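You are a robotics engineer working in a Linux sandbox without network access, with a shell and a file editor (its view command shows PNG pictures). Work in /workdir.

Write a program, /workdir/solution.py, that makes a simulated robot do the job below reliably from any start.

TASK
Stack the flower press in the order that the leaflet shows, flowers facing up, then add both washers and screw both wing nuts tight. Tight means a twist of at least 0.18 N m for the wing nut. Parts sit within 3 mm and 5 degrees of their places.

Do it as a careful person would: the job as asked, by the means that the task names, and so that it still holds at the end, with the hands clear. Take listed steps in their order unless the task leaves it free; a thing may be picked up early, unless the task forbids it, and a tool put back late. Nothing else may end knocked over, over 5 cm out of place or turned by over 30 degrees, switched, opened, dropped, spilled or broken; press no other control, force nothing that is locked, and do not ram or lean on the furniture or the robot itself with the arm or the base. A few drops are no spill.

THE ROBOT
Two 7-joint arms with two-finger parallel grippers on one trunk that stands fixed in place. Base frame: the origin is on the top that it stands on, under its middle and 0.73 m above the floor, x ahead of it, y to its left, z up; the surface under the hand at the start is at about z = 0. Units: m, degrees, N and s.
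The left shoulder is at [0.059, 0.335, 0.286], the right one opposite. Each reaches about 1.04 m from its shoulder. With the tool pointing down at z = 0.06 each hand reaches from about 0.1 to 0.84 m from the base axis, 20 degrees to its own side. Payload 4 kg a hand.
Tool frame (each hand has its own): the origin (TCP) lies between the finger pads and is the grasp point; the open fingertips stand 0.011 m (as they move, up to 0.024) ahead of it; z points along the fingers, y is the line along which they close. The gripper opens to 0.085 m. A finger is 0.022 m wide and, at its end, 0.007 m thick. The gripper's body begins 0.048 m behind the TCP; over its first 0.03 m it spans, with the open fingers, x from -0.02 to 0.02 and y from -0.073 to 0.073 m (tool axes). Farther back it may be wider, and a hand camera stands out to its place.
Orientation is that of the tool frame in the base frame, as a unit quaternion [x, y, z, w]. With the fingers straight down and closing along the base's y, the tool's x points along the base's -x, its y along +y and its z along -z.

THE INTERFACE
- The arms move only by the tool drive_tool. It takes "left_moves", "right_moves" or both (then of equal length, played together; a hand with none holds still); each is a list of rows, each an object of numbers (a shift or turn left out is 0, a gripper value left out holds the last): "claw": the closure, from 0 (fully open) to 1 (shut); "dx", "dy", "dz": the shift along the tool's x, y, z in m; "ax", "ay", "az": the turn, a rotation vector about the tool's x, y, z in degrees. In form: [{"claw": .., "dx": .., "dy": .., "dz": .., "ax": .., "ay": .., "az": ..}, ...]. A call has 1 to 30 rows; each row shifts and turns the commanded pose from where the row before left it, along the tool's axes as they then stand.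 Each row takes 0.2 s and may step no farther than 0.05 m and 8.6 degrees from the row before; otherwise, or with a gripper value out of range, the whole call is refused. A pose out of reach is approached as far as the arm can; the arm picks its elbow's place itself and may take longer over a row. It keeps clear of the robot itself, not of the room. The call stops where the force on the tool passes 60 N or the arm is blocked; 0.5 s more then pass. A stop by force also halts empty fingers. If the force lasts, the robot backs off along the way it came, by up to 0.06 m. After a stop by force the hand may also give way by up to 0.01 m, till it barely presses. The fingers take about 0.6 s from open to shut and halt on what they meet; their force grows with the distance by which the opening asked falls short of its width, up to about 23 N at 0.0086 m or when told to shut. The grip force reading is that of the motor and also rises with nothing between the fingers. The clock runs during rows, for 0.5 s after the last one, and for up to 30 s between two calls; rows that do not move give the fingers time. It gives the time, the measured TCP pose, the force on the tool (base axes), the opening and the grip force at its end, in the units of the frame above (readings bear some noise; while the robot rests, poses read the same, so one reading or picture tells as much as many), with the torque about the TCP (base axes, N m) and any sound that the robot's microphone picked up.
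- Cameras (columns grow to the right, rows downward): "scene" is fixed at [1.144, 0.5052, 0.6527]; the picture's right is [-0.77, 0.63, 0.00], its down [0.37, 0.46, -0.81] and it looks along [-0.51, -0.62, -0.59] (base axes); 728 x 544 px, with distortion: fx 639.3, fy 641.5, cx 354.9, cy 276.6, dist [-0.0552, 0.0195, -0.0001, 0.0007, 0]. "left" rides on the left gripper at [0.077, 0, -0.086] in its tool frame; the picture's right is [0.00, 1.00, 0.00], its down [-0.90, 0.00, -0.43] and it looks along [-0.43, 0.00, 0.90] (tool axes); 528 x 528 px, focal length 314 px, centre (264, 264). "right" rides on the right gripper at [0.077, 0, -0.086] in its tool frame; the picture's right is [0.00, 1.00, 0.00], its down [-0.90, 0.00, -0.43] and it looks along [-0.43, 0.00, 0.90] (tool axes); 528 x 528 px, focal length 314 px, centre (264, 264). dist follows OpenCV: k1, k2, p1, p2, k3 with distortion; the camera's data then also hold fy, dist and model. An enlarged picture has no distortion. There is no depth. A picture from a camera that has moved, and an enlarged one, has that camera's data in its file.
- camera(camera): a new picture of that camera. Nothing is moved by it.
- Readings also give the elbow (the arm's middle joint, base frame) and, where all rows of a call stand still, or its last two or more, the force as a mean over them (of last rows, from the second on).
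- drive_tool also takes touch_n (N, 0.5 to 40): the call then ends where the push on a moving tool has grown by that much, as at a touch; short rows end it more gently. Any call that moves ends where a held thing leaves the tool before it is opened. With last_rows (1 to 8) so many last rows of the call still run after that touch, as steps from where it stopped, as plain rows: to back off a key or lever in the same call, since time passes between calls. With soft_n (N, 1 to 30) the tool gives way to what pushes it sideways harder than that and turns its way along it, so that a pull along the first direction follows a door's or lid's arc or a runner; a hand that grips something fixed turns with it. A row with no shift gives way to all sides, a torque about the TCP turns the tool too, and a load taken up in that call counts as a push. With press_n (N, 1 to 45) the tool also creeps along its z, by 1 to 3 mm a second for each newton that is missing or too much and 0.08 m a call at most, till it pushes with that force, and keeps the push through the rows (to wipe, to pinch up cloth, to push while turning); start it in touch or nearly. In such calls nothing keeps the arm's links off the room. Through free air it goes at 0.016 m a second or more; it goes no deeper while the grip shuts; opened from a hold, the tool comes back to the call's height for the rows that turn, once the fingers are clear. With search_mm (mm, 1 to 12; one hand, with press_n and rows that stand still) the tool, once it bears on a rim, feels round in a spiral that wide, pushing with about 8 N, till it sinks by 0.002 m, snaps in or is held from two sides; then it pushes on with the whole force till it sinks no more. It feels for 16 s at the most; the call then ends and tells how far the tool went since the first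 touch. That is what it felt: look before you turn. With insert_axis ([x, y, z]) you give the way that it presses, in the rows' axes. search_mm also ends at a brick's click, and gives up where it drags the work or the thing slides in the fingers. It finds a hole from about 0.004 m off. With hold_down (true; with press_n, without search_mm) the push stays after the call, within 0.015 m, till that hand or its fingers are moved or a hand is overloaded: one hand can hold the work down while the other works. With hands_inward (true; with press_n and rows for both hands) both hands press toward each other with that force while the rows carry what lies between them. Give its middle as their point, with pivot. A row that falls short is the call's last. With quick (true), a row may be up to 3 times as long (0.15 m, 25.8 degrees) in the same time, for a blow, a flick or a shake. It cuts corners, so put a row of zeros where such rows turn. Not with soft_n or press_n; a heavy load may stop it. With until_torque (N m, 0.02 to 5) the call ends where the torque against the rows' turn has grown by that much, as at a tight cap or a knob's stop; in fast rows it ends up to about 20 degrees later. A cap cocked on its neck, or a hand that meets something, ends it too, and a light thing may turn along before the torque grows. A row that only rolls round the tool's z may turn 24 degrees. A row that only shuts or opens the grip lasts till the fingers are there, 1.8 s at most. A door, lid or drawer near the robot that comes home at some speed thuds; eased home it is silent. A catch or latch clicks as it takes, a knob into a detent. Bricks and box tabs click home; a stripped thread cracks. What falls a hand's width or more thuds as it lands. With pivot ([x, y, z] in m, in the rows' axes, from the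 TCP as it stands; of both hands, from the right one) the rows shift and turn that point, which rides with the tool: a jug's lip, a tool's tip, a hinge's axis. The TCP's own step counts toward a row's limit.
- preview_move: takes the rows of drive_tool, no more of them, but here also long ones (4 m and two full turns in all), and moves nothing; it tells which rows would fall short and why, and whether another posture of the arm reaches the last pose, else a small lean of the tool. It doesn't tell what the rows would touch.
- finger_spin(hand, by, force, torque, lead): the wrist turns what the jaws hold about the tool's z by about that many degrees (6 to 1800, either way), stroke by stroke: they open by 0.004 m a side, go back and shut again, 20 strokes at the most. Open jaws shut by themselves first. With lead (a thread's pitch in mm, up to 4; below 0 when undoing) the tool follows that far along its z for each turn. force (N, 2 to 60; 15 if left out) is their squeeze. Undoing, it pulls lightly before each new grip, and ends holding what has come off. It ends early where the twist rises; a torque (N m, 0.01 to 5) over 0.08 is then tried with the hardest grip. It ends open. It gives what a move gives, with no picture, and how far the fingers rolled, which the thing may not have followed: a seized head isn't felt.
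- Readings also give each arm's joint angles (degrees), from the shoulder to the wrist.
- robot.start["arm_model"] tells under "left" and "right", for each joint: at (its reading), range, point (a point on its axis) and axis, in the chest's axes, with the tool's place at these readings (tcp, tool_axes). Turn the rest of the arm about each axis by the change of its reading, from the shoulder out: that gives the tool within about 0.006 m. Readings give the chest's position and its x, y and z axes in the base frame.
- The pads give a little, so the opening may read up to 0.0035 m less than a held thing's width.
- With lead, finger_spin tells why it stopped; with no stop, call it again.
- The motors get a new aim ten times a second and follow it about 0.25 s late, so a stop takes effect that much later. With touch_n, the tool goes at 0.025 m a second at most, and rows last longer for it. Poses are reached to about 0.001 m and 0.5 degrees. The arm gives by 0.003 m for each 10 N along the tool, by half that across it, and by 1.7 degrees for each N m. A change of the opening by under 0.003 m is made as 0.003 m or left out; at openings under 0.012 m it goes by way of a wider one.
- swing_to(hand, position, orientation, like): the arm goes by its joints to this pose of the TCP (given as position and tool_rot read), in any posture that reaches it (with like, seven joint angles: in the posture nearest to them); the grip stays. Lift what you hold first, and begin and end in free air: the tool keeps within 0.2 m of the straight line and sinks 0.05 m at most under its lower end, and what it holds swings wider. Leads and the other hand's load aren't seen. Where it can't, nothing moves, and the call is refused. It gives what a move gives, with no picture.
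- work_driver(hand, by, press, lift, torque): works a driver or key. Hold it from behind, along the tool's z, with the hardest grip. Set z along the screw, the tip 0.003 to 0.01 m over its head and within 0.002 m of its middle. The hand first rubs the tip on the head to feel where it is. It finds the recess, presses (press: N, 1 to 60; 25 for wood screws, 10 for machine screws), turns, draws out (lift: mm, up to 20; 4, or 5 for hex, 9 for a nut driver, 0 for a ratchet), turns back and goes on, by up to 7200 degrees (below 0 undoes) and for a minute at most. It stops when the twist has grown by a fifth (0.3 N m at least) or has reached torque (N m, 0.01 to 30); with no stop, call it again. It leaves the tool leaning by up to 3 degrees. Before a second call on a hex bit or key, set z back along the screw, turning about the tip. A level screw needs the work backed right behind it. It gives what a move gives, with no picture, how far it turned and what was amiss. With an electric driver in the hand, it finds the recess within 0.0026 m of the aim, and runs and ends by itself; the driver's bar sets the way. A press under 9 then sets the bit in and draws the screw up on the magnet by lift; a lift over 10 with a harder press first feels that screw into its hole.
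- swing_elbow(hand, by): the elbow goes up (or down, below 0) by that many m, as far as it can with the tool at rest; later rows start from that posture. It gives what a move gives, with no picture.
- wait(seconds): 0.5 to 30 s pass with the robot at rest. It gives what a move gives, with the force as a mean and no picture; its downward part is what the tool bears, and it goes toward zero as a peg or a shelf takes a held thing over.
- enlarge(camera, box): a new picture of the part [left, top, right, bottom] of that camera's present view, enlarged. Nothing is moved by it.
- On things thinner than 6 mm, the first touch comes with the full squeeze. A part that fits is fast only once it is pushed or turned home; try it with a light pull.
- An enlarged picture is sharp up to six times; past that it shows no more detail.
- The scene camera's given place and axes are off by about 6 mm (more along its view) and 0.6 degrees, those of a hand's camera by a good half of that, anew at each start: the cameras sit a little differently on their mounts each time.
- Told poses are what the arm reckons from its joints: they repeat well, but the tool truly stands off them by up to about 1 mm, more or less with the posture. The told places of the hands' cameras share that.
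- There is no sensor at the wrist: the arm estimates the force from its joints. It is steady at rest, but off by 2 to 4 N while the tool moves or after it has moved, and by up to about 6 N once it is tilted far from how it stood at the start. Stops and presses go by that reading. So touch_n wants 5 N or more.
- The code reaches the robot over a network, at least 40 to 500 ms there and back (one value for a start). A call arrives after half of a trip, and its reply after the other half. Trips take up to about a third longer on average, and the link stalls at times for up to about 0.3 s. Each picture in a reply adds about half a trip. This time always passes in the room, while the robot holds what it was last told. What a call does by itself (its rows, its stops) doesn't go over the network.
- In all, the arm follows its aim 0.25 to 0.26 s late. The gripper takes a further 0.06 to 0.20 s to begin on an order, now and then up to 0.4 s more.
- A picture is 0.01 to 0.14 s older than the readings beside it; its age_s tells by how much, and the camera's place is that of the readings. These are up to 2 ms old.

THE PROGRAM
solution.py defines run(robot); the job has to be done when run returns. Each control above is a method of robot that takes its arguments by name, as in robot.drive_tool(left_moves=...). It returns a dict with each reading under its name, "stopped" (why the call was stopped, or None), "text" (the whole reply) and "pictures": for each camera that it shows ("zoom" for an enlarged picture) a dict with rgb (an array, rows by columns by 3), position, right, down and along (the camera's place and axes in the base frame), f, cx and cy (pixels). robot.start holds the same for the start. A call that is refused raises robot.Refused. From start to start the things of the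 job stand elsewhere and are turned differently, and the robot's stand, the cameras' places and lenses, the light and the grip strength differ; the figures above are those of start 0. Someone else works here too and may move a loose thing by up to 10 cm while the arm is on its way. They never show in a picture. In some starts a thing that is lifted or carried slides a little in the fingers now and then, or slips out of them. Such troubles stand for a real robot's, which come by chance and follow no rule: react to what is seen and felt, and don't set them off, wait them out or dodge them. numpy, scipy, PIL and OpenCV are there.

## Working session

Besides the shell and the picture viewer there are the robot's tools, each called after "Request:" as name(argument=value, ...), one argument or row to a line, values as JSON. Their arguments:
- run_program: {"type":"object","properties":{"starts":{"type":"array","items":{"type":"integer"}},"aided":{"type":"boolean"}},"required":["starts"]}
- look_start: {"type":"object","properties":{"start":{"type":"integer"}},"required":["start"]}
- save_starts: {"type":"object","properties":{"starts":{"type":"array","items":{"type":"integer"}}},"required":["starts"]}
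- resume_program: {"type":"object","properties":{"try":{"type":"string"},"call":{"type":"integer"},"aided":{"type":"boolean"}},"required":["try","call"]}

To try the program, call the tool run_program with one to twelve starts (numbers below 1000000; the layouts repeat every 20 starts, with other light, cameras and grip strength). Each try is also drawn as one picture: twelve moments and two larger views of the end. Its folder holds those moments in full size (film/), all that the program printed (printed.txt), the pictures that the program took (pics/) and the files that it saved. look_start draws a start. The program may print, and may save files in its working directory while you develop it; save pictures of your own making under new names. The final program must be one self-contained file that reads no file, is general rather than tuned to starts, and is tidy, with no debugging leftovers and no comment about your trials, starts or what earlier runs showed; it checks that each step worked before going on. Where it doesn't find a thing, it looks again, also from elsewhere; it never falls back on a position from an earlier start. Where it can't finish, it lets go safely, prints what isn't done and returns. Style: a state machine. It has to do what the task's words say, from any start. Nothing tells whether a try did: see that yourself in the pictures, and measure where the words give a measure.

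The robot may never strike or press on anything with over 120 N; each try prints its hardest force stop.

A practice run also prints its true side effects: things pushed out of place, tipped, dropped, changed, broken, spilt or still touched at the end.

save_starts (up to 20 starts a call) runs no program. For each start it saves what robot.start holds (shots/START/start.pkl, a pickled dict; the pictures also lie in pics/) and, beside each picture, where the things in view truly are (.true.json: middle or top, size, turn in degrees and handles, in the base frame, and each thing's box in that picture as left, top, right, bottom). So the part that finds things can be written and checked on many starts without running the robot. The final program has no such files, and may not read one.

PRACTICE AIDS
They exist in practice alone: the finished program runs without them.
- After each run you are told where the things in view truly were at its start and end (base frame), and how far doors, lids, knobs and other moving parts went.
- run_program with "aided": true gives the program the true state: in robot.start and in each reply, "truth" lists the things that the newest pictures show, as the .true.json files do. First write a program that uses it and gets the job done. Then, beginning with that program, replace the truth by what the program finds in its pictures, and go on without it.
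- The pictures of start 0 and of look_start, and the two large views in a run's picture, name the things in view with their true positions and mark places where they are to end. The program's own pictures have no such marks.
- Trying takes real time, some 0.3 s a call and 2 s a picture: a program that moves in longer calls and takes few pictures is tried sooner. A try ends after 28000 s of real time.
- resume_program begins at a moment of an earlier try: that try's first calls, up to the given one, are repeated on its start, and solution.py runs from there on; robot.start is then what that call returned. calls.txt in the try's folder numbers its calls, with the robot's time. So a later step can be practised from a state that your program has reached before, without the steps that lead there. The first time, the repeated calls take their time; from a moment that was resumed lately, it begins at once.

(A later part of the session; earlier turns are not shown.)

```bash
cd /workdir && cat dev/p4_arm.py dev/dbg.py dev/lib.py build.sh emb.sh
```

```text
# ---------------------------------------------------------------- the arms
#
# A pose is (x, y, z, azimuth, lean). The fingers always close along a level line. The
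# azimuth is the side on which the hand's camera stands; a positive lean tips the fingers
# toward that side, which brings the camera on top.

CARRY_Z = 0.112
HIGH_Z = 0.37
FULL_OPENING = 0.085
ARM_REACH = 0.716
JOINT_MARGIN = np.array([10, 10, 10, 6, 10, 6, 14])
ELBOW_SWIVEL = 15.0
LINK_RADIUS = 0.062


def hand_spheres(opening):
    """Spheres (x, y, z, radius) in the tool frame: two for the fingertips, then hand, camera and wrist."""
    pairs = [(0, opening / 2 + 0.003, 0.010, 0.012), (0, 0.012 + 0.39 * opening, -0.035, 0.020),
             (0, 0.041 + 0.13 * opening, -0.065, 0.022), (0.06, 0.028, -0.14, 0.030)]
    single = [(0, 0, -0.105, 0.043), (0, 0, -0.15, 0.045), (0, 0, -0.2, 0.045), (0, 0, -0.25, 0.046),
              (0, 0, -0.31, 0.052), (-0.035, 0, -0.092, 0.024), (0.08, 0, -0.095, 0.024)]
    return np.array([(x, side * y, z, r) for x, y, z, r in pairs for side in (1, -1)] + single)


def tool_axes(azimuth, lean):
    side, a = heading(np.asarray(azimuth, float)), np.radians(np.asarray(lean, float))[..., None]
    x, z = side * np.cos(a) + UP * np.sin(a), side * np.sin(a) - UP * np.cos(a)
    return np.stack([x, np.cross(z, x), z], axis=-1)


def tool_frame(pose):
    return rigid(tool_axes(pose[3], pose[4]), pose[:3])


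def pose_of(frame):
    azimuth = bearing(np.cross(UP, frame[:3, 1]))
    return np.array([*frame[:3, 3], azimuth, np.degrees(np.arctan2(frame[:3, 2] @ heading(azimuth), -frame[2, 2]))])


def pose_with(point_in_tool, place, azimuth, lean=0.0):
    """The pose that brings a point of the tool frame to a place."""
    return np.array([*(place - tool_axes(azimuth, lean) @ point_in_tool), azimuth, lean])


def moved(pose, shift):
    return pose + np.array([*shift, 0.0, 0.0])


def raised(pose, z):
    return moved(pose, UP * (z - pose[2]))


def between(waypoints, stride=0.047, turn=8.3):
    """Poses at even steps along straight lines through the waypoints."""
    poses = [waypoints[0]]
    for a, b in zip(waypoints, waypoints[1:]):
        count = np.ceil(max(np.linalg.norm((b - a)[:3]) / stride, np.linalg.norm((b - a)[3:]) / turn, 1))
        poses += list(np.linspace(a, b, int(count) + 1)[1:])
    return np.array(poses)


class Room:
    """What the arms have to keep clear of."""

    def __init__(self):
        self.board = self.leaflet = self.press = None
        self.busy = None

    def to_busy_arm(self, arm, centres, radii):
        """Least distance of an arm's spheres from the other arm, while that one holds the press."""
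        if self.busy is None or self.busy[0] is arm:
            return np.ones(len(centres))
        other_centres, other_radii = self.busy[1:]
        apart = np.linalg.norm(centres[:, :, None] - other_centres[0], axis=-1)
        return (apart - radii[:, None] - other_radii).min((1, 2))

    def to_leaflet(self, points):
        if self.leaflet is None:
            return np.ones(points.shape[:-1])
        x, y, z = np.moveaxis(apply(invert(self.leaflet), points), -1, 0)
        face, top = z * np.cos(LEAFLET_SLOPE) - y * np.sin(LEAFLET_SLOPE), LEAFLET_SIZE[1] * np.sin(LEAFLET_SLOPE)
        return np.max([face, z - top, np.abs(x) - LEAFLET_SIZE[0] / 2, y - 0.2], axis=0)

    def to_work(self, points):
        """Distance to the board with its parts, the bolts, and whatever lies beyond the board's ends."""
        floor = np.full(points.shape[:-1], RAIL_Z + 0.004)
        if self.board is not None:
            along = np.abs(apply(invert(self.board), points)[..., 0])
            floor += np.clip(2 * (along - BOARD_SIZE[0] / 2), 0.0, 0.1)
        room = points[..., 2] - floor
        if self.press is not None:
            local = apply(invert(self.press), points)
            to_bolt = np.hypot(np.abs(local[..., 0]) - HOLE_X, local[..., 1]) - BOLT_RADIUS
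            room = np.minimum(room, np.hypot(np.maximum(to_bolt, 0), np.maximum(points[..., 2] - BOLT_TOP_Z, 0)))
        return room


class Arm:
    """One arm with its gripper and camera."""

    def __init__(self, robot, side, room):
        self.robot, self.side, self.room = robot, side, room
        self.reading = robot.start
        self.outward = 1.0 if side == "left" else -1.0
        model, chest = robot.start["arm_model"][side], np.array(robot.start["chest position"])
        self.shoulder, elbow, wrist = np.array(model["point"])[[1, 3, 5]] + chest
        tcp, axes = model["tcp"] + chest, np.array(model["tool_axes"]).T
        self.lengths = np.linalg.norm([elbow - self.shoulder, wrist - elbow, tcp - wrist], axis=1)
        self.limits = np.array(model["range"], float)
        self.aim = self.frame
        self.camera_in_tool = invert(rigid(axes, self.frame[:3, 3])) @ View(robot.start["pictures"][side]).told
        self.mount = None
        self.parked = False

    # -- readings

    def read(self, name):
        return self.reading[f"{self.side}_{name}"]

    @property
    def frame(self):
        return rigid(Rotation.from_quat(self.read("tool_rot")).as_matrix(), self.read("position"))

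    @property
    def pose(self):
        return pose_of(self.frame)

    @property
    def opening(self):
        return self.read("gripper_width")

    # -- reach

    def _joint_angles(self, elbow, wrist, axes):
        """The turn about each joint's axis, from the axis before it to the one after it."""
        upper, fore, hand = unit(elbow - self.shoulder), unit(wrist - elbow), axes[..., 2]
        up = np.broadcast_to(UP, upper.shape)
        chain = np.stack([np.broadcast_to(heading(0.0), upper.shape), up, unit(np.cross(up, upper)), upper,
                          unit(np.cross(upper, fore)), fore, unit(np.cross(fore, hand)), hand, axes[..., 0]], axis=-2)
        before, axis, after = chain[..., :-2, :], chain[..., 1:-1, :], chain[..., 2:, :]
        turns = np.degrees(np.arctan2((np.cross(before, after) * axis).sum(-1), (before * after).sum(-1)))
        out = self.outward
        return wrap(turns * [-out, 1, out, 1, out, 1, out] + [90 * out, 0, 0, 0, 0, 0, -90 * out])

    def posture(self, poses, swivel=ELBOW_SWIVEL):
        """Joint angles, elbow and wrist for poses, with the elbow swung outward by `swivel`."""
        axes = tool_axes(poses[..., 3], poses[..., 4])
        wrist = poses[..., :3] - self.lengths[2] * axes[..., 2]
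        span = np.linalg.norm(wrist - self.shoulder, axis=-1, keepdims=True)
        line = (wrist - self.shoulder) / span
        ahead = (self.lengths[0] ** 2 - self.lengths[1] ** 2 + span ** 2) / (2 * span)
        top = unit(UP - line[..., 2:] * line)
        sideways = top * np.cos(np.radians(swivel)) + self.outward * np.cross(top, line) * np.sin(np.radians(swivel))
        elbow = self.shoulder + ahead * line + np.sqrt(np.maximum(self.lengths[0] ** 2 - ahead ** 2, 1e-6)) * sideways
        return self._joint_angles(elbow, wrist, axes), elbow, wrist

    def body(self, poses, opening):
        """Spheres around the hand and the links for each pose: their centres and their radii."""
        _, elbow, wrist = self.posture(poses)
        spheres = hand_spheres(opening)
        hand = poses[:, None, :3] + np.einsum("nij,kj->nki", tool_axes(poses[:, 3], poses[:, 4]), spheres[:, :3])
        links = np.stack([a + t * (b - a) for a, b in ((self.shoulder, elbow), (elbow, wrist))
                          for t in np.linspace(0.25, 1, 6)], axis=1)
        return np.concatenate([hand, links], axis=1), np.concatenate([spheres[:, 3], np.full(links.shape[1], LINK_RADIUS)])

    def ease(self, poses, opening=FULL_OPENING):
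        """How comfortably the arm takes each pose: below 0 it cannot, from 1 on it has room to spare."""
        poses = np.atleast_2d(poses)
        joints, _, wrist = self.posture(poses)
        slack = np.minimum(joints - self.limits[:, 0], self.limits[:, 1] - joints) - JOINT_MARGIN
        centres, radii = self.body(poses, opening)
        return np.min([slack.min(-1) / 20, (np.abs(joints[:, 5]) - 18) / 20,
                       (ARM_REACH - np.linalg.norm(wrist - self.shoulder, axis=-1)) / 0.03,
                       ((self.room.to_work(centres) - radii)[:, 2:].min(-1) - 0.002) / 0.012,
                       ((self.room.to_leaflet(centres) - radii).min(-1) - 0.004) / 0.025,
                       (self.room.to_busy_arm(self, centres, radii) - 0.015) / 0.03], axis=0)

    def route(self, start, goal):
        """Waypoints from one raised pose to another that keep within the joints' ranges and well clear of things."""
        least = min(0.0, *self.ease([start, goal])) - 0.15
        turn = wrap(goal[3] - start[3])
        best, best_cost = None, np.inf
        for azimuth in start[3] + np.array([turn, turn - np.copysign(360, turn)]):
            end = np.array([*goal[:3], azimuth, goal[4]])
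            ways = [[]]
            for z, share_of_way, share_of_turn in itertools.product((0.2, HIGH_Z), (0.5, 0.2, 0.8, 0, 1), (0.5, 0, 1)):
                via = raised(start + share_of_way * (end - start), z)
                via[3:] = start[3] + share_of_turn * (azimuth - start[3]), 0.0
                inward = at_height(self.shoulder - via[:3], 0.0)
                via = moved(via, unit(inward) * max(np.linalg.norm(inward) - (0.66 if z < HIGH_Z else 0.57), 0))
                ways += [[via], [via, raised(end, max(z, end[2]))], [raised(start, max(z, start[2])), via]]
            for way in ways:
                poses = between([start, *way, end])
                if len(poses) >= best_cost:
                    continue
                ease = self.ease(poses)
                sweep = (self.room.to_leaflet(poses[:, :3]) - 0.075) / 0.04
                from_ends = np.minimum(np.arange(len(poses)), np.arange(len(poses))[::-1])
                comfort = np.minimum(ease + 0.15 * from_ends * (from_ends < 4), 1.0)
                cost = len(poses) + 10 * (1 - comfort.min()) + 40 * np.maximum(1 - sweep, 0).max()
                if ease.min() >= least and sweep.min() >= min(0.0, sweep[0], sweep[-1]) - 0.1 and cost < best_cost:
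                    best, best_cost = [*way, end], cost
        if best is None:
            raise Setback(f"no clear way for the {self.side} arm")
        return best

    # -- motion

    def _play(self, rows, **options):
        """Run rows; True if they all ran."""
        for first in range(0, len(rows), 30):
            self.reading = self.robot.drive_tool(**{f"{self.side}_moves": rows[first:first + 30]}, **options)
            if self.reading["stopped"]:
                self.aim = self.frame
                return False
        return True

    def _rows(self, waypoints, stride):
        start = pose_of(self.aim)
        start[3] = waypoints[0][3] + wrap(start[3] - waypoints[0][3])
        rows = []
        for pose in between([start, *waypoints], stride)[1:]:
            step = invert(self.aim) @ tool_frame(pose)
            shift, turn = step[:3, 3].round(4), Rotation.from_matrix(step[:3, :3]).as_rotvec(degrees=True).round(1)
            rows.append(dict(zip(("dx", "dy", "dz", "ax", "ay", "az"), [*shift.tolist(), *turn.tolist()])))
            self.aim = self.aim @ nudge([*shift, *np.radians(turn)])
        return rows

    def move(self, pose, stride=0.04, **options):
        """Go straight to a pose nearby; True unless a touch ended the move."""
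        self.parked = False
        done = self._play(self._rows([pose], stride), **options)
        if np.linalg.norm(self.frame[:3, 3] - self.aim[:3, 3]) > 0.012:
            self.aim = self.frame
            raise Setback(f"the {self.side} arm fell short")
        return done

    def close_in(self, pose, heights=(0.010, 0.004, 0.0)):
        """Come down to a pose in steps, taking out what the joints' friction leaves over; gives the pose aimed at."""
        trim = np.zeros(5)
        for height in (*heights, 0.0, 0.0):
            goal = moved(pose, height * UP)
            self.move(goal + trim)
            miss = goal - self.pose
            miss[3] = wrap(miss[3])

            if height == 0 and np.linalg.norm(miss[:2]) < 0.00045:
                break
            trim += 0.8 * miss
        return pose_of(self.aim)

    def travel(self, goal):
        """Go to a raised pose by a clear way."""
        start = pose_of(self.aim)
        if start[2] < CARRY_Z - 0.004:
            start = raised(start, CARRY_Z)
            self.move(start)
        self.parked = False
        self._play(self._rows([start, *self.route(start, goal)], 0.047)[1:])
        miss = invert(tool_frame(goal)) @ self.frame
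        if np.linalg.norm(miss[:3, 3]) > 0.006 or Rotation.from_matrix(miss[:3, :3]).magnitude() > 0.04:
            self.aim = self.frame
            raise Setback(f"the {self.side} arm fell short")

    def park(self, swing=False):
        """Wait high up at the robot's side, in the posture that the plans assume."""
        if self.parked:
            return
        spot = at_height(self.shoulder + 0.43 * heading(42 * self.outward), HIGH_Z)
        poses = np.array([(*spot, azimuth, 0.0) for azimuth in range(0, 360, 10)])
        pose = poses[np.abs(self.posture(poses)[0][:, 6] - np.clip(self.read("joint angles")[6], -80, 80)).argmin()]
        joints = self.posture(pose)[0]
        if swing:
            self.move(raised(self.pose, HIGH_Z))
        else:
            self.travel(pose)
        if np.abs(joints - self.read("joint angles")).max() > 45 or gap(self.pose, spot) > 0.02:
            quaternion = Rotation.from_matrix(tool_axes(*pose[3:])).as_quat()
            self.reading = self.robot.swing_to(hand=self.side, position=spot.tolist(), orientation=quaternion.tolist(),
                                               like=joints.tolist())
            self.aim = tool_frame(pose)
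            rep(self,'swung')
        self.parked = True

    def roll(self, angle, sink=0.0, step=24.0, **options):
        """Turn about the tool's own axis, clockwise as seen from the wrist; True unless it was stopped."""
        count = int(np.ceil(abs(angle) / step))
        self.aim = self.aim @ level_frame(sink * UP, angle)
        return self._play(count * [{"az": float(angle / count), "dz": float(sink / count)}], **options)

    def open_to(self, opening):
        self._play([{"claw": float(np.clip(1 - opening / FULL_OPENING, 0, 1))}])

    # -- the camera

    def _view(self, picture):
        view = View(picture, self.mount)
        view.tool = view.told @ invert(self.camera_in_tool)
        inner, tip = self.opening / 2, fingertip_reach(self.opening)
        bodies = [box_corners((-0.022, 0.022), (-0.05, 0.05), (-0.07, -0.046))]
        for side in (1, -1):
            bodies.append(box_corners((-0.013, 0.013), side * np.array([inner - 0.0015, inner + 0.012]), (-0.02, tip + 0.002)))
            bodies.append(np.vstack([box_corners((-0.02, 0.02), side * np.array([inner - 0.002, inner + 0.028]), [tip - 0.03]),
                                     box_corners((-0.02, 0.02), side * np.array([min(inner, 0.015), 0.08]), [-0.06])]))
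        for corners in bodies:
            view.hide(apply(view.tool, corners))
        return view

    def look(self):
        return self._view(self.robot.camera(camera=self.side)["pictures"][self.side])

    def look_closely(self, view, points, margin):
        """An enlarged picture of the part of the present view around these points."""
        box = box_around(view, points, margin)
        return self._view(self.robot.enlarge(camera=self.side, box=box)["pictures"]["zoom"])


def box_around(view, points, margin):
    points = np.atleast_2d(points)
    pixels = view.project(points)
    low, high = pixels.min(0), pixels.max(0)
    half = (high - low) / 2 + margin * view.pixels_per_metre(points.mean(0))
    half = np.clip((half / view.size).max(), 1 / 12, 0.5) * view.size
    centre = np.clip((low + high) / 2, half, view.size - half)
    return [int(round(n)) for n in (*(centre - half), *(centre + half))]


# dev only
import pickle,time
np.set_printoptions(precision=4,suppress=True,linewidth=200)
def swivel(a):
    fr=a.frame; w=fr[:3,3]-a.lengths[2]*fr[:3,2]; line=unit(w-a.shoulder); top=unit(UP-line[2]*line); e=np.array(a.read('elbow'))-a.shoulder
    return np.degrees(np.arctan2(e@(a.outward*np.cross(top,line)),e@top))
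def rep(a,tag=''):
    p=a.pose; q=np.array(a.read('joint angles')); sw=swivel(a)
    print(tag,a.side[0],'t',a.reading['clock'],'p',p[:3],p[3:].round(1),'err',((a.frame-a.aim)[:3,3]*1000).round(1),'F',a.read('ft_force'),'T',a.read('torque'),'w',a.opening,a.read('grip_force'),'sw %.0f'%sw,'q',q.round(),(a.reading['stopped'] or '')[:90],flush=True)
def note(*a): print('  ',*[np.round(x,3) if isinstance(x,(float,np.ndarray)) else x for x in a],flush=True)
_n=[0]
def show(views,pts,frame,support=None):
    _n[0]+=1; ims=[]
    for v in views:
        im=np.clip(v.rgb*(0.6+0.4*v.clear[...,None]),0,255).astype(np.uint8)[:,:,::-1].copy()
        for i,u in enumerate(v.project(apply(frame,pts))):
            s=1 if support is None else support[i]
            if abs(u).max()<5000: cv2.circle(im,(int((u[0]-.5)*16),int((u[1]-.5)*16)),16,(0,255,0) if s==1 else (0,0,255) if s==0 else (255,0,0),-1,cv2.LINE_AA,4)
        ims.append(im)
    cv2.imwrite('fit%03d.jpg'%_n[0],np.hstack(ims))
def truth_survey(job,truth):
    job.plates=[]
    for t in truth:
        n=t['name']; c=np.array(t['centre'])
        if 'leaflet' in n: job.room.leaflet=level_frame(at_height(c,0)+0.0965*heading(t['yaw']-90),t['yaw'])
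        elif n=='press base': job.room.press=level_frame(at_height(c,BOARD_Z),t['yaw'])
        elif n=='washer': job.washers.append(c)
        elif n=='wing nut': job.nuts.append((c,t['yaw']))
        else:
            k='spacer' if 'spacer' in n else 'lid' if 'lid' in n else n.split()[0]
            job.plates.append(Plate(k,level_frame(at_height(c,t['foot_top_z'][0]+THICKNESS[k]),t['yaw'])))
    job.order=['spacer','fern','spacer','poppy','spacer','marigold','spacer','lavender','spacer','lid']
def dump(job,name):
    r=job.robot; job.robot=None
    for a in job.arms: a.robot=None
    st={k:v for k,v in job.__dict__.items() if k not in('arms','room','load','view')}
    st['load']=None if job.load is None else (job.load.kind,job.arms.index(job.load.arm),job.load.frame,job.load.origin)
    arms=[{k:v for k,v in a.__dict__.items() if k!='room'} for a in job.arms]
    for a in arms: a['reading']={k:v for k,v in a['reading'].items() if k!='pictures'}
    st['plates']=[p.__dict__ for p in job.plates]
    pickle.dump((st,arms,job.room.__dict__),open(name,'wb'))
    job.robot=r
    for a in job.arms: a.robot=r
def restore(robot,name):
    st,arms,room=pickle.load(open(name,'rb'))
    job=Job.__new__(Job); job.__dict__.update(st); job.robot=robot; job.room=Room(); job.room.__dict__.update(room)
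    job.plates=[Plate(**p) for p in st['plates']]; job.arms=[]
    for d in arms:
        a=Arm.__new__(Arm); a.__dict__.update(d); a.robot=robot; a.room=job.room; job.arms.append(a)
    if st['load']: k,i,f,o=st['load']; job.load=Load(k,job.arms[i],f,o)
    return job

class Counted:
    def __init__(s,r): s.r=r; s.n=0; s.start=r.start; s.Refused=r.Refused
    def __getattr__(s,k):
        f=getattr(s.r,k)
        def g(**kw): s.n+=1; s.last=f(**kw); return s.last
        return g
import json,sys,glob,pickle,time,os
_d='/workdir/dev'
for _f in sorted(glob.glob(_d+'/p[0-9]*.py')): exec(compile(open(_f).read(),_f,'exec'))
np.set_printoptions(precision=4,suppress=True,linewidth=170)
sys.path.insert(0,_d+'/..')
from mont import mont
def load(f):
    d=json.load(open(f[:-4]+'.json')); d={k:(np.array(v) if isinstance(v,list) else v) for k,v in d.items()}
    d['rgb']=cv2.imread(f)[:,:,::-1].copy(); return d
def bgr(a): return np.clip(a,0,255).astype(np.uint8)[:,:,::-1].copy()
def draw(im,view,pts,col=(0,255,0),r=1):
    for u in view.project(np.asarray(pts)): 
        if abs(u).max()<5000: cv2.circle(im,(int((u[0]-.5)*16),int((u[1]-.5)*16)),r*16,col,-1,cv2.LINE_AA,4)
def things(i):
    th={}
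    for c in ['scene','left','right']:
        for x in json.load(open(f'shots/{i}/pics/000_{c}.true.json'))['things']: th[(x['name'],tuple(x.get('centre',[0])))]=x
    return list(th.values())
STARTS=sorted(int(f.split('/')[1]) for f in glob.glob('shots/*/start.pkl'))
exec(open(_d+'/dbg.py').read())
def layout(i):
    """offline Job for layout i, from the saved truth"""
    i=33 if i==13 else i
    class R: start=pickle.load(open(f'shots/{i}/start.pkl','rb'))
    job=Job(R); T=things(i)
    for k in STARTS:
        if k%20==i%20 and k!=i: T=T+[t for t in things(k) if not any(t['name']==u['name'] and gap(t.get('centre',[9,9]),u.get('centre',[0,0]))<0.01 for u in T)]
    truth_survey(job,[t for t in T if any(w in t['name'] for w in ('press','spacer','blotter','washer','nut')) and 'centre' in t])
    v=View(R.start['pictures']['scene']); job.room.board=find_board(v)
    if job.room.leaflet is None: job.room.leaflet=find_leaflet(v,job.room.board)
    return job
def terms(self,poses,opening=FULL_OPENING):
    import inspect
    poses = np.atleast_2d(poses)
    joints, elbow, wrist = self.posture(poses)
    slack = np.minimum(joints - self.limits[:, 0], self.limits[:, 1] - joints) - JOINT_MARGIN
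    spheres = hand_spheres(opening)
    hand = poses[:, None, :3] + np.einsum("nij,kj->nki", tool_axes(poses[:, 3], poses[:, 4]), spheres[:, :3])
    links = np.stack([a + t * (b - a) for a, b in ((self.shoulder, elbow), (elbow, wrist)) for t in np.linspace(0.25, 1, 6)], axis=1)
    for k in range(len(poses)):
        w=(self.room.to_work(hand[k])-spheres[:,3])[2:]
        print('   ',self.side[0],poses[k].round(3),'q',joints[k].round(),'slack %.0f'%slack[k].min(),'span %.3f'%np.linalg.norm(wrist[k]-self.shoulder),'work %.3f(%d)'%(w.min(),w.argmin()+2),'leaf %.3f'%(self.room.to_leaflet(hand[k])-spheres[:,3]).min(),'links %.3f'%np.minimum(self.room.to_work(links[k]),self.room.to_leaflet(links[k])).min(),'ease %.2f'%self.ease(poses[k],opening)[0])
#!/bin/sh
cd /workdir; cat dev/p[0-9]*.py "$@" > solution.py; python3 -m py_compile solution.py
#!/bin/bash
# emb.sh pickle -> dev/_emb.py
python - "$1" <<'P'
import sys,base64,zlib
b=base64.b64encode(zlib.compress(open(sys.argv[1],'rb').read())).decode()
open('/workdir/dev/_emb.py','w').write("import base64,zlib\nopen('emb.pkl','wb').write(zlib.decompress(base64.b64decode('%s')))\n"%b)
print(len(b))
P
```

```bash
cd /workdir && cat dev/p5_job.py; cat /tmp/c.py
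```

```text
# ---------------------------------------------------------------- the job

LEANS = (0, 10, -10, 20, -18, 28, 36, 44)
PLATE_OPENING = 0.070
NUT_OPENING = 0.042
WING_SPAN = 0.0338
WING_TIP = 0.012


@dataclass
class Load:
    """A part in a hand: its frame in the tool frame, and where it was taken from."""
    kind: str
    arm: Arm
    frame: np.ndarray
    origin: np.ndarray


def pose_for(in_hand, goal):
    """The pose that brings a frame which rides with the tool as near as can be to a goal frame."""
    azimuth, lean = pose_of(goal @ invert(in_hand))[3:]
    return pose_with(in_hand[:3, 3], goal[:3, 3], azimuth, lean)


def plate_grip(plate, azimuth, lean):
    """The pose in which the fingertips take a plate by the middle of its long edges."""
    thickness = THICKNESS[plate.kind]
    corner = 0.009 * abs(np.sin(np.radians(lean)))
    z = max(plate.centre[2] - min(thickness + 0.0045, 0.0095), BOARD_Z + 0.0025 + corner)
    return pose_with((0, 0, fingertip_reach(PLATE_SIZE[1])), at_height(plate.centre, z), azimuth, lean)


class Job:
    """The state machine. Each state is a method that does one step and gives the next state."""

    def __init__(self, robot):
        self.robot = robot
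        self.room = Room()
        self.arms = [Arm(robot, side, self.room) for side in ("left", "right")]
        self.order, self.stacked = None, []
        self.plates, self.washers, self.nuts = [], [], []
        self.vacated = []
        self.load = None
        self.washed, self.nutted = [], []

    # -- helpers

    @property
    def stack_top(self):
        return BOARD_Z + sum(THICKNESS[kind] for kind in ["base", *self.stacked])

    def on_press(self, z, turn=0.0):
        """A level frame over the middle of the press."""
        return self.room.press @ level_frame(UP * (z - BOARD_Z), turn)

    def call_on(self, arm):
        for other in self.arms:
            if other is not arm:
                other.park()

    def press_viewpoints(self, azimuth, lean, asides=(0.07, -0.07), depths=(0.10, 0.085)):
        """Poses from which the camera sees both bolts past the fingers and what they hold."""
        centre = self.on_press(BOLT_TOP_Z)[:3, 3]
        poses = np.array([pose_with((0.045 - 0.001 * min(lean, 0), aside, depth), centre, azimuth, lean)
                          for aside in asides for depth in depths])
        poses[:, 2] = np.maximum(poses[:, 2], CARRY_Z)
        return poses

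    def sight_bolts(self, arm, view):
        """Sightings (view, end, place) of both bolt tops; looks around if the press is not where it was."""
        def guesses():
            yield self.room.press
            patch = Patch(view, self.on_press(self.stack_top), (0.4, 0.4), 0.0015)
            found = find_rectangles(patch, warmth, PLATE_SIZE, 0.3, 0.4, 5)
            for _, centre, yaw in sorted(found, key=lambda f: gap(f[1], self.room.press[:3, 3])):
                known = bearing(self.room.press[:3, 0])
                yield level_frame(centre, known + wrap(yaw - known, 180))

        for press in guesses():
            sightings = []
            for end in (1, -1):
                guess = bolt_top(press, end)
                zoom = arm.look_closely(view, guess, 0.016) if view.sees(guess)[0] else None
                place = None if zoom is None else find_bolt(zoom, guess, 0.010)
                if place is None:
                    break
                sightings.append((zoom, end, place))
            if len(sightings) == 2 and abs(gap(sightings[0][2], sightings[1][2]) - 2 * HOLE_X) < 0.008:
                self.room.press = press_between([place for _, _, place in sightings])
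                return sightings
        raise Setback("the bolts are not in sight")

    def calibrate(self, arm):
        """Find where the hand's camera sits by looking at the bolts from several sides."""
        self.call_on(arm)
        sightings, views = [], []
        first = arm.pose[3]
        for turn in (0, 90, 180, 270):
            depths = (0.11,) if turn % 180 == 0 else (0.065,)
            poses = np.vstack([self.press_viewpoints(first + turn + slack, lean, (0.0,), depths)
                               for slack in (0, 25, -25) for lean in LEANS])
            merit = np.minimum(arm.ease(poses), 0.6) - np.abs(poses[:, 4]) / 100
            if arm.ease(poses[merit.argmax()])[0] > 0:
                views.append(poses[merit.argmax()])
        for pose in sorted(views, key=lambda p: abs(wrap(arm.posture(p)[0][6] - 170, 720))):
            arm.travel(pose)
            sightings += [(zoom, end, zoom.project(place)) for zoom, end, place in self.sight_bolts(arm, arm.look())]
        if len(sightings) < 4:
            raise Setback(f"the {arm.side} hand cannot see the press from enough sides")
        mount, press, miss = fit_mount(sightings, self.room.press)
        note('calibrated', arm.side, mount[:3, 3] * 1000, np.degrees(cv2.Rodrigues(mount[:3, :3])[0].ravel()), miss * 1000, len(sightings), press[:2, 3], bearing(press[:3, 0]))
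        if miss > 0.001:
            raise Setback("the sightings of the bolts do not agree")
        arm.mount, self.room.press = mount, press

    def plan_plate(self, plate, goals):
        """The best (merit, arm, grip pose) for bringing a plate to one of the goals (frame, cost)."""
        best = (-np.inf, None, None)
        for arm, side, lean in itertools.product(self.arms, (0, 180), LEANS):
            grip = plate_grip(plate, plate.yaw + side, lean)
            taking = arm.ease([grip, raised(grip, CARRY_Z)], PLATE_OPENING).min()
            for goal, cost in goals if taking > 0 else ():
                laid = pose_for(invert(tool_frame(grip)) @ plate.frame, goal)
                ease = min(taking, arm.ease([moved(laid, 0.004 * UP), raised(laid, CARRY_Z)], PLATE_OPENING).min(),
                           arm.ease(self.press_viewpoints(*laid[3:])).max() + 0.1)
                merit = min(ease, 0.7) - abs(lean) / 60 - 0.1 * (lean < 0) - cost - 0.05 * arm.parked
                if ease > 0 and merit > best[0]:
                    best = (merit, arm, grip)
        return best

    def stack_goals(self, kind):
        top = self.stack_top + THICKNESS[kind]
        same_way = kind == "spacer" or not any(k in FLOWERS for k in self.stacked)
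        return [(self.on_press(top), 0.0), (self.on_press(top, 180.0), 0.0 if same_way else 2.0)]

    def resting_goals(self, kind):
        """Free places on the rails from which a plate can be brought to the press."""
        goals = []
        for place in self.vacated:
            plate = Plate(kind, place @ level_frame(THICKNESS[kind] * UP, 0.0))
            if not any(plate.overlaps(other, 0.02) for other in self.plates):
                merit = self.plan_plate(plate, self.stack_goals(kind))[0]
                if np.isfinite(merit):
                    goals += [(plate.frame @ level_frame(0 * UP, turn), 0.7 - merit) for turn in (0.0, 180.0)]
        return goals

    def fit_plate(self, arm, view, frame, spread, close):
        frame, support = fit_outline([view], plate_outline(False), frame, spread, (0.007, 0.004, 0.002))
        holes = [hole for hole in apply(frame, [(HOLE_X, 0, 0), (-HOLE_X, 0, 0)]) if close and view.sees(hole)[0]]
        views = [view] + [arm.look_closely(view, hole, 0.012) for hole in holes]
        frame, support = fit_outline(views, plate_outline(True), frame, spread, (0.002, 0.001))
        show(views, plate_outline(True)[0], frame, support)
        return frame, share(support)

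    # -- states

    def take_plate(self):
        kind = self.order[len(self.stacked)]
        plans = [(*self.plan_plate(p, self.stack_goals(kind)), p) for p in self.plates if p.kind == kind]
        _, arm, grip, plate = max(plans, key=lambda plan: plan[0])
        then = self.thread_plate
        if arm is None:
            then = self.lay_aside
            plans = [(*self.plan_plate(p, self.resting_goals(kind)), p) for p in self.plates if p.kind == kind]
            _, arm, grip, plate = max(plans, key=lambda plan: plan[0])
        if arm is None:
            raise Setback(f"the {kind} is out of reach")
        if arm.mount is None:
            self.calibrate(arm)
        self.call_on(arm)
        note('take', kind, arm.side, grip)
        arm.open_to(PLATE_OPENING)
        arm.travel(raised(grip, CARRY_Z))
        view = arm.look()
        frame, support = self.fit_plate(arm, view, plate.frame, (0.005, 0.005, 0.0005, 0.005, 0.005, 0.05), False)
        note('plate', (frame[:3, 3] - plate.centre) * 1000, bearing(frame[:3, 0]) - plate.yaw, support)
        plate.frame = frame
        grip = plate_grip(plate, grip[3] + wrap(plate.yaw - grip[3], 180), grip[4])
        arm.move(moved(grip, 0.02 * UP))
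        if not arm.move(grip, touch_n=6):
            raise Setback("the fingers met something")
        arm.open_to(0.0)
        rep(arm, 'gripped')
        if abs(arm.opening - PLATE_SIZE[1] + 0.0015) > 0.003:
            raise Setback("missed")
        self.vacated.append(level_frame(at_height(plate.centre, RAIL_Z), plate.yaw))
        self.plates = [p for p in self.plates if p is not plate]
        self.load = Load(kind, arm, invert(arm.frame) @ plate.frame, plate.frame)
        arm.move(moved(grip, 0.01 * UP), stride=0.005)
        return then

    def lay_aside(self):
        load, arm = self.load, self.load.arm
        options = [(pose_for(load.frame, goal), goal, cost) for goal, cost in self.resting_goals(load.kind)]
        laid, goal, _ = max(options, key=lambda o: min(arm.ease([o[0], raised(o[0], CARRY_Z)], PLATE_OPENING).min(), 0.7) - o[2])
        arm.travel(raised(laid, CARRY_Z))
        arm.move(moved(laid, 0.012 * UP))
        arm.move(moved(laid, -0.002 * UP), touch_n=5)
        rep(arm, 'aside')
        self.load = None
        arm.open_to(PLATE_OPENING)
        arm.move(raised(laid, CARRY_Z))
        self.plates.append(Plate(load.kind, goal))
        return self.take_plate

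    def thread_plate(self):
        load, arm = self.load, self.load.arm
        thickness = THICKNESS[load.kind]
        options = []
        for goal, cost in self.stack_goals(load.kind):
            laid = pose_for(load.frame, goal)
            poses = self.press_viewpoints(*laid[3:])
            ease = arm.ease(poses)
            least = min(ease.max() + 0.1, arm.ease([moved(laid, 0.004 * UP), raised(laid, CARRY_Z)], PLATE_OPENING).min())
            options.append((min(least, 0.7) - cost - 10 * (least < -0.1), poses[ease.argmax()], goal))
        _, viewpoint, goal = max(options, key=lambda o: o[0])
        turn = 0.0 if goal[:3, 0] @ self.room.press[:3, 0] > 0 else 180.0
        arm.travel(viewpoint)
        view = arm.look()
        before = self.room.press
        self.sight_bolts(arm, view)
        note('press', (self.room.press - before)[:2, 3] * 1000, bearing(self.room.press[:3, 0]) - bearing(before[:3, 0]))
        frame, support = self.fit_plate(arm, view, view.tool @ load.frame, (0.005, 0.002, 0.003, 0.02, 0.1, 0.03), True)
        slid = invert(load.frame) @ invert(view.tool) @ frame
        note('in hand', slid[:3, 3] * 1000, np.degrees(cv2.Rodrigues(slid[:3, :3])[0].ravel()), support)
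        load.frame = invert(view.tool) @ frame
        above = pose_for(load.frame, self.on_press(BOLT_TOP_Z + thickness + 0.002, turn))
        aim = arm.close_in(above)
        arm.move(moved(aim, -0.007 * UP), stride=0.003)
        rep(arm, 'entered')
        view = arm.look()
        frame, support = self.fit_plate(arm, view, view.tool @ load.frame, (0.005, 0.002, 0.003, 0.02, 0.1, 0.03), False)
        slid = invert(load.frame) @ invert(view.tool) @ frame
        note('entered', slid[:3, 3] * 1000, np.degrees(cv2.Rodrigues(slid[:3, :3])[0].ravel()), support)
        tips = apply(tool_frame(above), box_corners((-0.009, 0.009), [0], [fingertip_reach(PLATE_SIZE[1])]))[:, 2].min()
        depth = min(tips, BOLT_TOP_Z + 0.002) - self.stack_top - 0.001
        arm.move(moved(above, -depth * UP), touch_n=6)
        rep(arm, 'down')
        self.load = None
        arm.open_to(PLATE_OPENING)
        arm.move(raised(above, CARRY_Z + 0.015))
        view = arm.look()
        self.stacked.append(load.kind)
        goal = self.on_press(self.stack_top, turn)
        frame, support = self.fit_plate(arm, view, goal, (0.003, 0.003, 0.005, 0.03, 0.05, 0.03), False)
        slid = invert(goal) @ frame
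        note('laid', slid[:3, 3] * 1000, np.degrees(cv2.Rodrigues(slid[:3, :3])[0].ravel()), support)
        if load.kind != "spacer" and sum(k in FLOWERS for k in self.stacked) == 1:
            self.room.press = self.on_press(BOARD_Z, turn)
        return self.take_plate if len(self.stacked) < len(self.order) else self.take_washer

    # -- washers

    def choose(self, options):
        """The (arm, poses, ...) whose poses the arm takes best; options are (cost, opening, arm, poses, ...)."""
        def merit(option):
            cost, opening, arm, poses = option[:4]
            ease = arm.ease(poses, opening).min()
            return min(ease, 0.7) - cost - 0.05 * arm.parked - 0.1 * (arm.mount is None) - 10 * (ease < 0)

        best = max(options, key=merit, default=None)
        if best is None or merit(best) < -5:
            raise Setback("no arm can get there")
        return best[2:]

    def over_bolt(self, end, point_in_tool, azimuth, lean):
        """The pose that holds a point of the tool on a bolt's top, and the one from which both are seen."""
        top = bolt_top(self.room.press, end)
        return [pose_with(point_in_tool, top, azimuth, lean), moved(pose_with(point_in_tool + (0.028, 0, 0), top, azimuth, lean), 0.02 * UP)]

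    def take_washer(self):
        place = at_height(self.washers[0], RAIL_Z + WASHER_THICKNESS)
        tip = np.array([0, 0, fingertip_reach(0.018)])
        end = -1 if 1 in self.washed else 1
        along = bearing(self.room.board[:3, 1])
        options = []
        for arm, azimuth, lean in itertools.product(self.arms, (along, along + 180), (0, 10, -10, 20)):
            grip = pose_with(tip, at_height(place, RAIL_Z - 0.0035), azimuth, lean)
            if any(arm.ease(self.over_bolt(end, tip, a, lean)).min() > 0.1 for a in range(0, 360, 30)):
                options.append((abs(lean) / 60, 0.036, arm, [grip, raised(grip, CARRY_Z)]))
        arm, (grip, hover) = self.choose(options)
        if arm.mount is None:
            self.calibrate(arm)
        self.call_on(arm)
        arm.open_to(0.036)
        arm.travel(moved(hover, -0.03 * heading(hover[3])))
        view = arm.look()
        zoom = arm.look_closely(view, place, 0.025)
        found, score = seek(zoom, WASHER_OUTLINE, place, 0.012, 0.00015)
        note('washer', (found - place) * 1000, score)
        grip = moved(grip, found - place)
        arm.move(moved(grip, 0.02 * UP))
        aim = arm.close_in(moved(grip, 0.007 * UP), (0.0,))
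        if not arm.move(moved(aim, -0.007 * UP), touch_n=6):
            raise Setback("the fingers met something")
        arm.open_to(0.0)
        rep(arm, 'gripped')
        self.washers.pop(0)
        self.load = Load("washer", arm, invert(arm.frame) @ level_frame(found, grip[3]), found)
        arm.move(moved(grip, 0.01 * UP), stride=0.005)
        return self.thread_washer

    def fit_washer(self, zoom, in_hand):
        frame, support = fit_outline([zoom], WASHER_OUTLINE, zoom.tool @ in_hand, (0.002, 0.001, 0.002, 0.05, 0.1, 1e-4),
                                     (0.003, 0.0015, 0.0007))
        show([zoom], WASHER_OUTLINE[0], frame, support)
        return invert(zoom.tool) @ frame, share(support)

    def thread_washer(self):
        load, arm = self.load, self.load.arm
        end = -1 if 1 in self.washed else 1
        azimuth, lean = arm.pose[3:]
        _, (_, viewpoint) = self.choose([(abs(turn) / 1000, 0.018, arm, self.over_bolt(end, load.frame[:3, 3], azimuth + turn, lean))
                                         for turn in range(-180, 180, 15)])
        arm.travel(raised(viewpoint, max(viewpoint[2], CARRY_Z)))
        view = arm.look()
        guess = bolt_top(self.room.press, end)
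        zoom = arm.look_closely(view, [guess, apply(view.tool, load.frame[:3, 3])], 0.014)
        top = find_bolt(zoom, guess, 0.009)
        frame, support = self.fit_washer(zoom, load.frame)
        slid = invert(load.frame) @ frame
        note('in hand', slid[:3, 3] * 1000, np.degrees(cv2.Rodrigues(slid[:3, :3])[0].ravel()), support, (top - guess) * 1000)
        load.frame = frame
        above = pose_with(frame[:3, 3], top + (WASHER_THICKNESS + 0.0015) * UP, *viewpoint[3:])
        aim = arm.close_in(above, (0.008, 0.004, 0.0))
        zoom = arm.look_closely(view, apply(view.tool, load.frame[:3, 3]), 0.014)
        arm.move(moved(aim, -0.0055 * UP), touch_n=5)
        rep(arm, 'entered')
        zoom = arm.look_closely(view, apply(view.tool, load.frame[:3, 3]), 0.014)
        frame, support = self.fit_washer(zoom, load.frame)
        slid = invert(load.frame) @ frame
        note('entered', slid[:3, 3] * 1000, np.degrees(cv2.Rodrigues(slid[:3, :3])[0].ravel()), support)
        self.load = None
        arm.open_to(0.036)
        arm.move(raised(viewpoint, CARRY_Z))
        view = arm.look()
        zoom = arm.look_closely(view, top, 0.02)
        found, score = seek(zoom, WASHER_OUTLINE, at_height(top, self.stack_top + WASHER_THICKNESS), 0.005, 0.00015)
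        note('washer laid', (found - top) * 1000, score)
        self.washed.append(end)
        return self.take_washer if len(self.washed) < 2 else self.take_nut

    # -- wing nuts

    def sight_nut(self, arm, view, guess):
        found = find_nuts(view, level_frame(at_height(guess, BOARD_Z), 0.0), (0.1, 0.1))
        if not found:
            raise Setback("the nut is not where it was")
        nut = found[0][1]
        zoom = arm.look_closely(view, apply(nut, WING_TIP * UP), 0.024)
        nut = find_nuts(zoom, level_frame(at_height(apply(nut, 0.009 * UP), BOARD_Z), 0.0), (0.04, 0.04), 0.0006)[0][1]
        lying = tilt_of(nut) > 45
        nut, support = fit_nut(zoom, nut, (0.003, 0.0003, 0.003, 0.03, 0.15, 0.15) if lying else (0.003, 0.003, 0.0003, 0.01, 0.01, 0.15))
        note('nut', apply(nut, 0.009 * UP), bearing(nut[:3, 0]), tilt_of(nut), nut[2, 0], support)
        return nut

    def lying_grip(self, nut, lean):
        place = apply(nut, WING_TIP * UP)
        pose = pose_with((-0.003, 0, fingertip_reach(WING_SPAN) - 0.005), place, bearing(nut[:3, 2]), lean)
        lowest = apply(tool_frame(pose), box_corners((-0.009, 0.009), [0], [fingertip_reach(WING_SPAN)]))[:, 2].min()
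        return moved(pose, (BOARD_Z + 0.0005 - lowest) * UP)

    def standing_places(self):
        spots = [apply(self.room.board, (u, v, 0)) for u in (-0.19, -0.135, -0.09, 0.09, 0.135, 0.19) for v in (-0.11, -0.06, -0.01, 0.13)]
        return [s for s in spots if gap(s, self.room.press[:3, 3]) > 0.125]

    def take_nut(self):
        nut = self.nuts[0]
        options = []
        for arm, lean in itertools.product(self.arms, (0,)):
            grip = self.lying_grip(nut, lean)
            options.append(((lean + 8) / 40, NUT_OPENING, arm, [grip, raised(grip, CARRY_Z)]))
        arm, (grip, hover) = self.choose(options)
        if arm.mount is None:
            self.calibrate(arm)
        self.call_on(arm)
        arm.open_to(NUT_OPENING)
        arm.travel(hover)
        nut = self.sight_nut(arm, arm.look(), nut[:3, 3])
        grip = self.lying_grip(nut, grip[4])
        aim = arm.close_in(moved(grip, 0.016 * UP), (0.0,))
        arm.move(moved(aim, -0.02 * UP), touch_n=5)
        rep(arm, 'touched')
        note('vs grip', (arm.pose - grip)[:3] * 1000)
        arm.move(raised(aim, arm.pose[2] + 0.0005))
        rep(arm, 'backed')
        arm.open_to(0.0)
        rep(arm, 'gripped')
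        self.nuts.pop(0)
        self.load = Load("nut", arm, invert(arm.frame) @ nut, nut)
        arm.move(moved(grip, 0.01 * UP), stride=0.005)
        return self.stand_nut

    def stand_nut(self):
        load, arm = self.load, self.load.arm
        arm.move(raised(pose_of(arm.aim), CARRY_Z))
        view = arm.look()
        zoom = arm.look_closely(view, apply(view.tool @ load.frame, 0.009 * UP), 0.022)
        frame, support = fit_nut(zoom, zoom.tool @ load.frame, (0.002, 0.002, 0.002, 0.2, 0.1, 0.1))
        slid = invert(load.frame) @ invert(zoom.tool) @ frame
        note('in hand', slid[:3, 3] * 1000, np.degrees(cv2.Rodrigues(slid[:3, :3])[0].ravel()), support)
        load.frame = invert(zoom.tool) @ frame
        options = []
        for spot, azimuth, lean in itertools.product(self.standing_places(), range(0, 360, 30), (52, 58)):
            pose = pose_with(apply(load.frame, WING_TIP * UP), spot, azimuth, lean)
            pose[2] += BOARD_Z - apply(tool_frame(pose) @ load.frame, nut_bodies()[0])[:, 2].min()
            options.append(((58 - lean) / 20 + gap(spot, arm.pose) / 5, NUT_OPENING, arm, [pose, raised(pose, CARRY_Z)], spot))
        _, (pose, hover), spot = self.choose(options)
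        note('stand at', pose, tilt_of(tool_frame(pose) @ load.frame))
        arm.travel(hover)
        arm.move(moved(pose, 0.008 * UP))
        arm.move(moved(pose, -0.004 * UP), touch_n=5)
        rep(arm, 'set down')
        note('vs plan', (arm.pose - pose)[:3] * 1000)
        arm.look_closely(view, apply(view.tool @ load.frame, 0.009 * UP), 0.022)
        self.load = None
        arm.open_to(NUT_OPENING + 0.005)
        arm.look_closely(view, apply(view.tool @ load.frame, 0.009 * UP), 0.03)
        arm.move(hover)
        self.standing = level_frame(spot, pose[3] + 90)
        return self.lift_nut

    def standing_grip(self, nut, turn):
        return pose_with((0, 0, fingertip_reach(WING_SPAN) - 0.008), apply(nut, WING_TIP * UP), bearing(nut[:3, 0]) + turn)

    def lift_nut(self):
        nut = self.standing
        end = -1 if 1 in self.nutted else 1
        options = []
        for arm, turn in itertools.product(self.arms, (90, -90)):
            grip = self.standing_grip(nut, turn)
            if self.screwing_azimuth(arm, end)[1] > 0:
                options.append((0.0, NUT_OPENING, arm, [grip, raised(grip, CARRY_Z)]))
        arm, (grip, hover) = self.choose(options)
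        if arm.mount is None:
            self.calibrate(arm)
        self.call_on(arm)
        arm.open_to(NUT_OPENING)
        arm.travel(hover)
        nut = self.sight_nut(arm, arm.look(), nut[:3, 3])
        if tilt_of(nut) > 45:
            raise Setback("the nut did not stay up")
        grip = self.standing_grip(nut, 90 if heading(bearing(nut[:3, 0]) + 90) @ heading(grip[3]) > 0 else -90)
        arm.close_in(grip, (0.02, 0.008, 0.0))
        arm.open_to(0.0)
        rep(arm, 'gripped')
        self.load = Load("nut", arm, invert(arm.frame) @ nut, nut)
        arm.move(moved(grip, 0.01 * UP), stride=0.005)
        return self.start_nut

    def screwing_azimuth(self, arm, end):
        """Where a stroke of half a turn begins best on a bolt, and how easily the arm takes it."""
        top = bolt_top(self.room.press, end)
        ease = arm.ease(np.array([(*at_height(top, BOLT_TOP_Z + 0.02), azimuth, 0.0) for azimuth in range(0, 360, 10)]), NUT_OPENING)
        strokes = np.minimum(np.min([np.roll(ease, k) for k in range(-1, 21)], axis=0), 2.0)
        return 10.0 * strokes.argmax(), strokes.max()

    def start_nut(self):
        load, arm = self.load, self.load.arm
        end = -1 if 1 in self.nutted else 1
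        azimuth = self.screwing_azimuth(arm, end)[0]
        viewpoint = self.over_bolt(end, load.frame[:3, 3], azimuth, 0.0)[1]
        arm.travel(raised(viewpoint, max(viewpoint[2], CARRY_Z)))
        view = arm.look()
        guess = bolt_top(self.room.press, end)
        top = find_bolt(arm.look_closely(view, guess, 0.014), guess, 0.009)
        zoom = arm.look_closely(view, apply(view.tool @ load.frame, 0.007 * UP), 0.018)
        frame, support = fit_nut(zoom, zoom.tool @ load.frame, (0.001, 0.002, 0.002, 0.1, 0.03, 0.05))
        slid = invert(load.frame) @ invert(zoom.tool) @ frame
        note('in hand', slid[:3, 3] * 1000, np.degrees(cv2.Rodrigues(slid[:3, :3])[0].ravel()), support, (top - guess) * 1000)
        load.frame = invert(zoom.tool) @ frame
        note('nut in tool', load.frame[:3, 3] * 1000, load.frame[:3, 2])
        self.top, self.view = top, view
        self.above = pose_with(load.frame[:3, 3], top + 0.0015 * UP, azimuth)
        self.aim = arm.close_in(self.above, (0.008, 0.004, 0.0))
        return None
exec(open('dev/lib.py').read())
def show(*a): pass
for r,k in (('009_start10',10),('006_start0',0),('009_start8',8),('009_start1',1)):
    fs=sorted(glob.glob(f'runs/{r}/pics/*_scene.png'))[1]; n=int(fs.split('/')[-1][:3]); sv=View(load(fs)); b=find_board(sv); l=find_leaflet(sv,b)
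    print(read_order(View(load(f'runs/{r}/pics/{n+3:03d}_zoom.png')),l))
for i in STARTS:
    T=[t for t in things(i) if any(w in t['name'] for w in ('lid','spacer','blotter')) and 'centre' in t]
    sv=View(load(f'shots/{i}/pics/000_scene.png')); b=find_board(sv)
    try: o=read_order(sv,find_leaflet(sv,b)); o=o==['spacer','fern','spacer','poppy','spacer','marigold','spacer','lavender','spacer','lid']
    except Setback as e: o=str(e)[-20:]
    out=[]
    for cam in ('scene','left','right'):
        v=View(load(f'shots/{i}/pics/000_{cam}.png'))
        P=find_loose_plates(v,b,(0.8,0.4),board_colour_in(v,b)); s=cam[0]+str(len(P))
        for p in P:
            t=min(T,key=lambda t:gap(t['centre'],p.centre)+0.02*(p.kind not in t['name']))
            bad=p.kind not in t['name'] or gap(t['centre'],p.centre)>0.03 or abs(wrap(t['yaw']-p.yaw,180 if p.kind=='spacer' else 360))>8
            if bad or p.covered: s+=' %s%s%s(%.2f,%s,%.0f,%.0f)'%('BAD:' if bad else '',p.kind,'*' if p.covered else '',p.score,t['name'][:9],gap(t['centre'],p.centre)*1000,wrap(t['yaw']-p.yaw))
        out.append(s)
    print(i,o,' | '.join(out))
```

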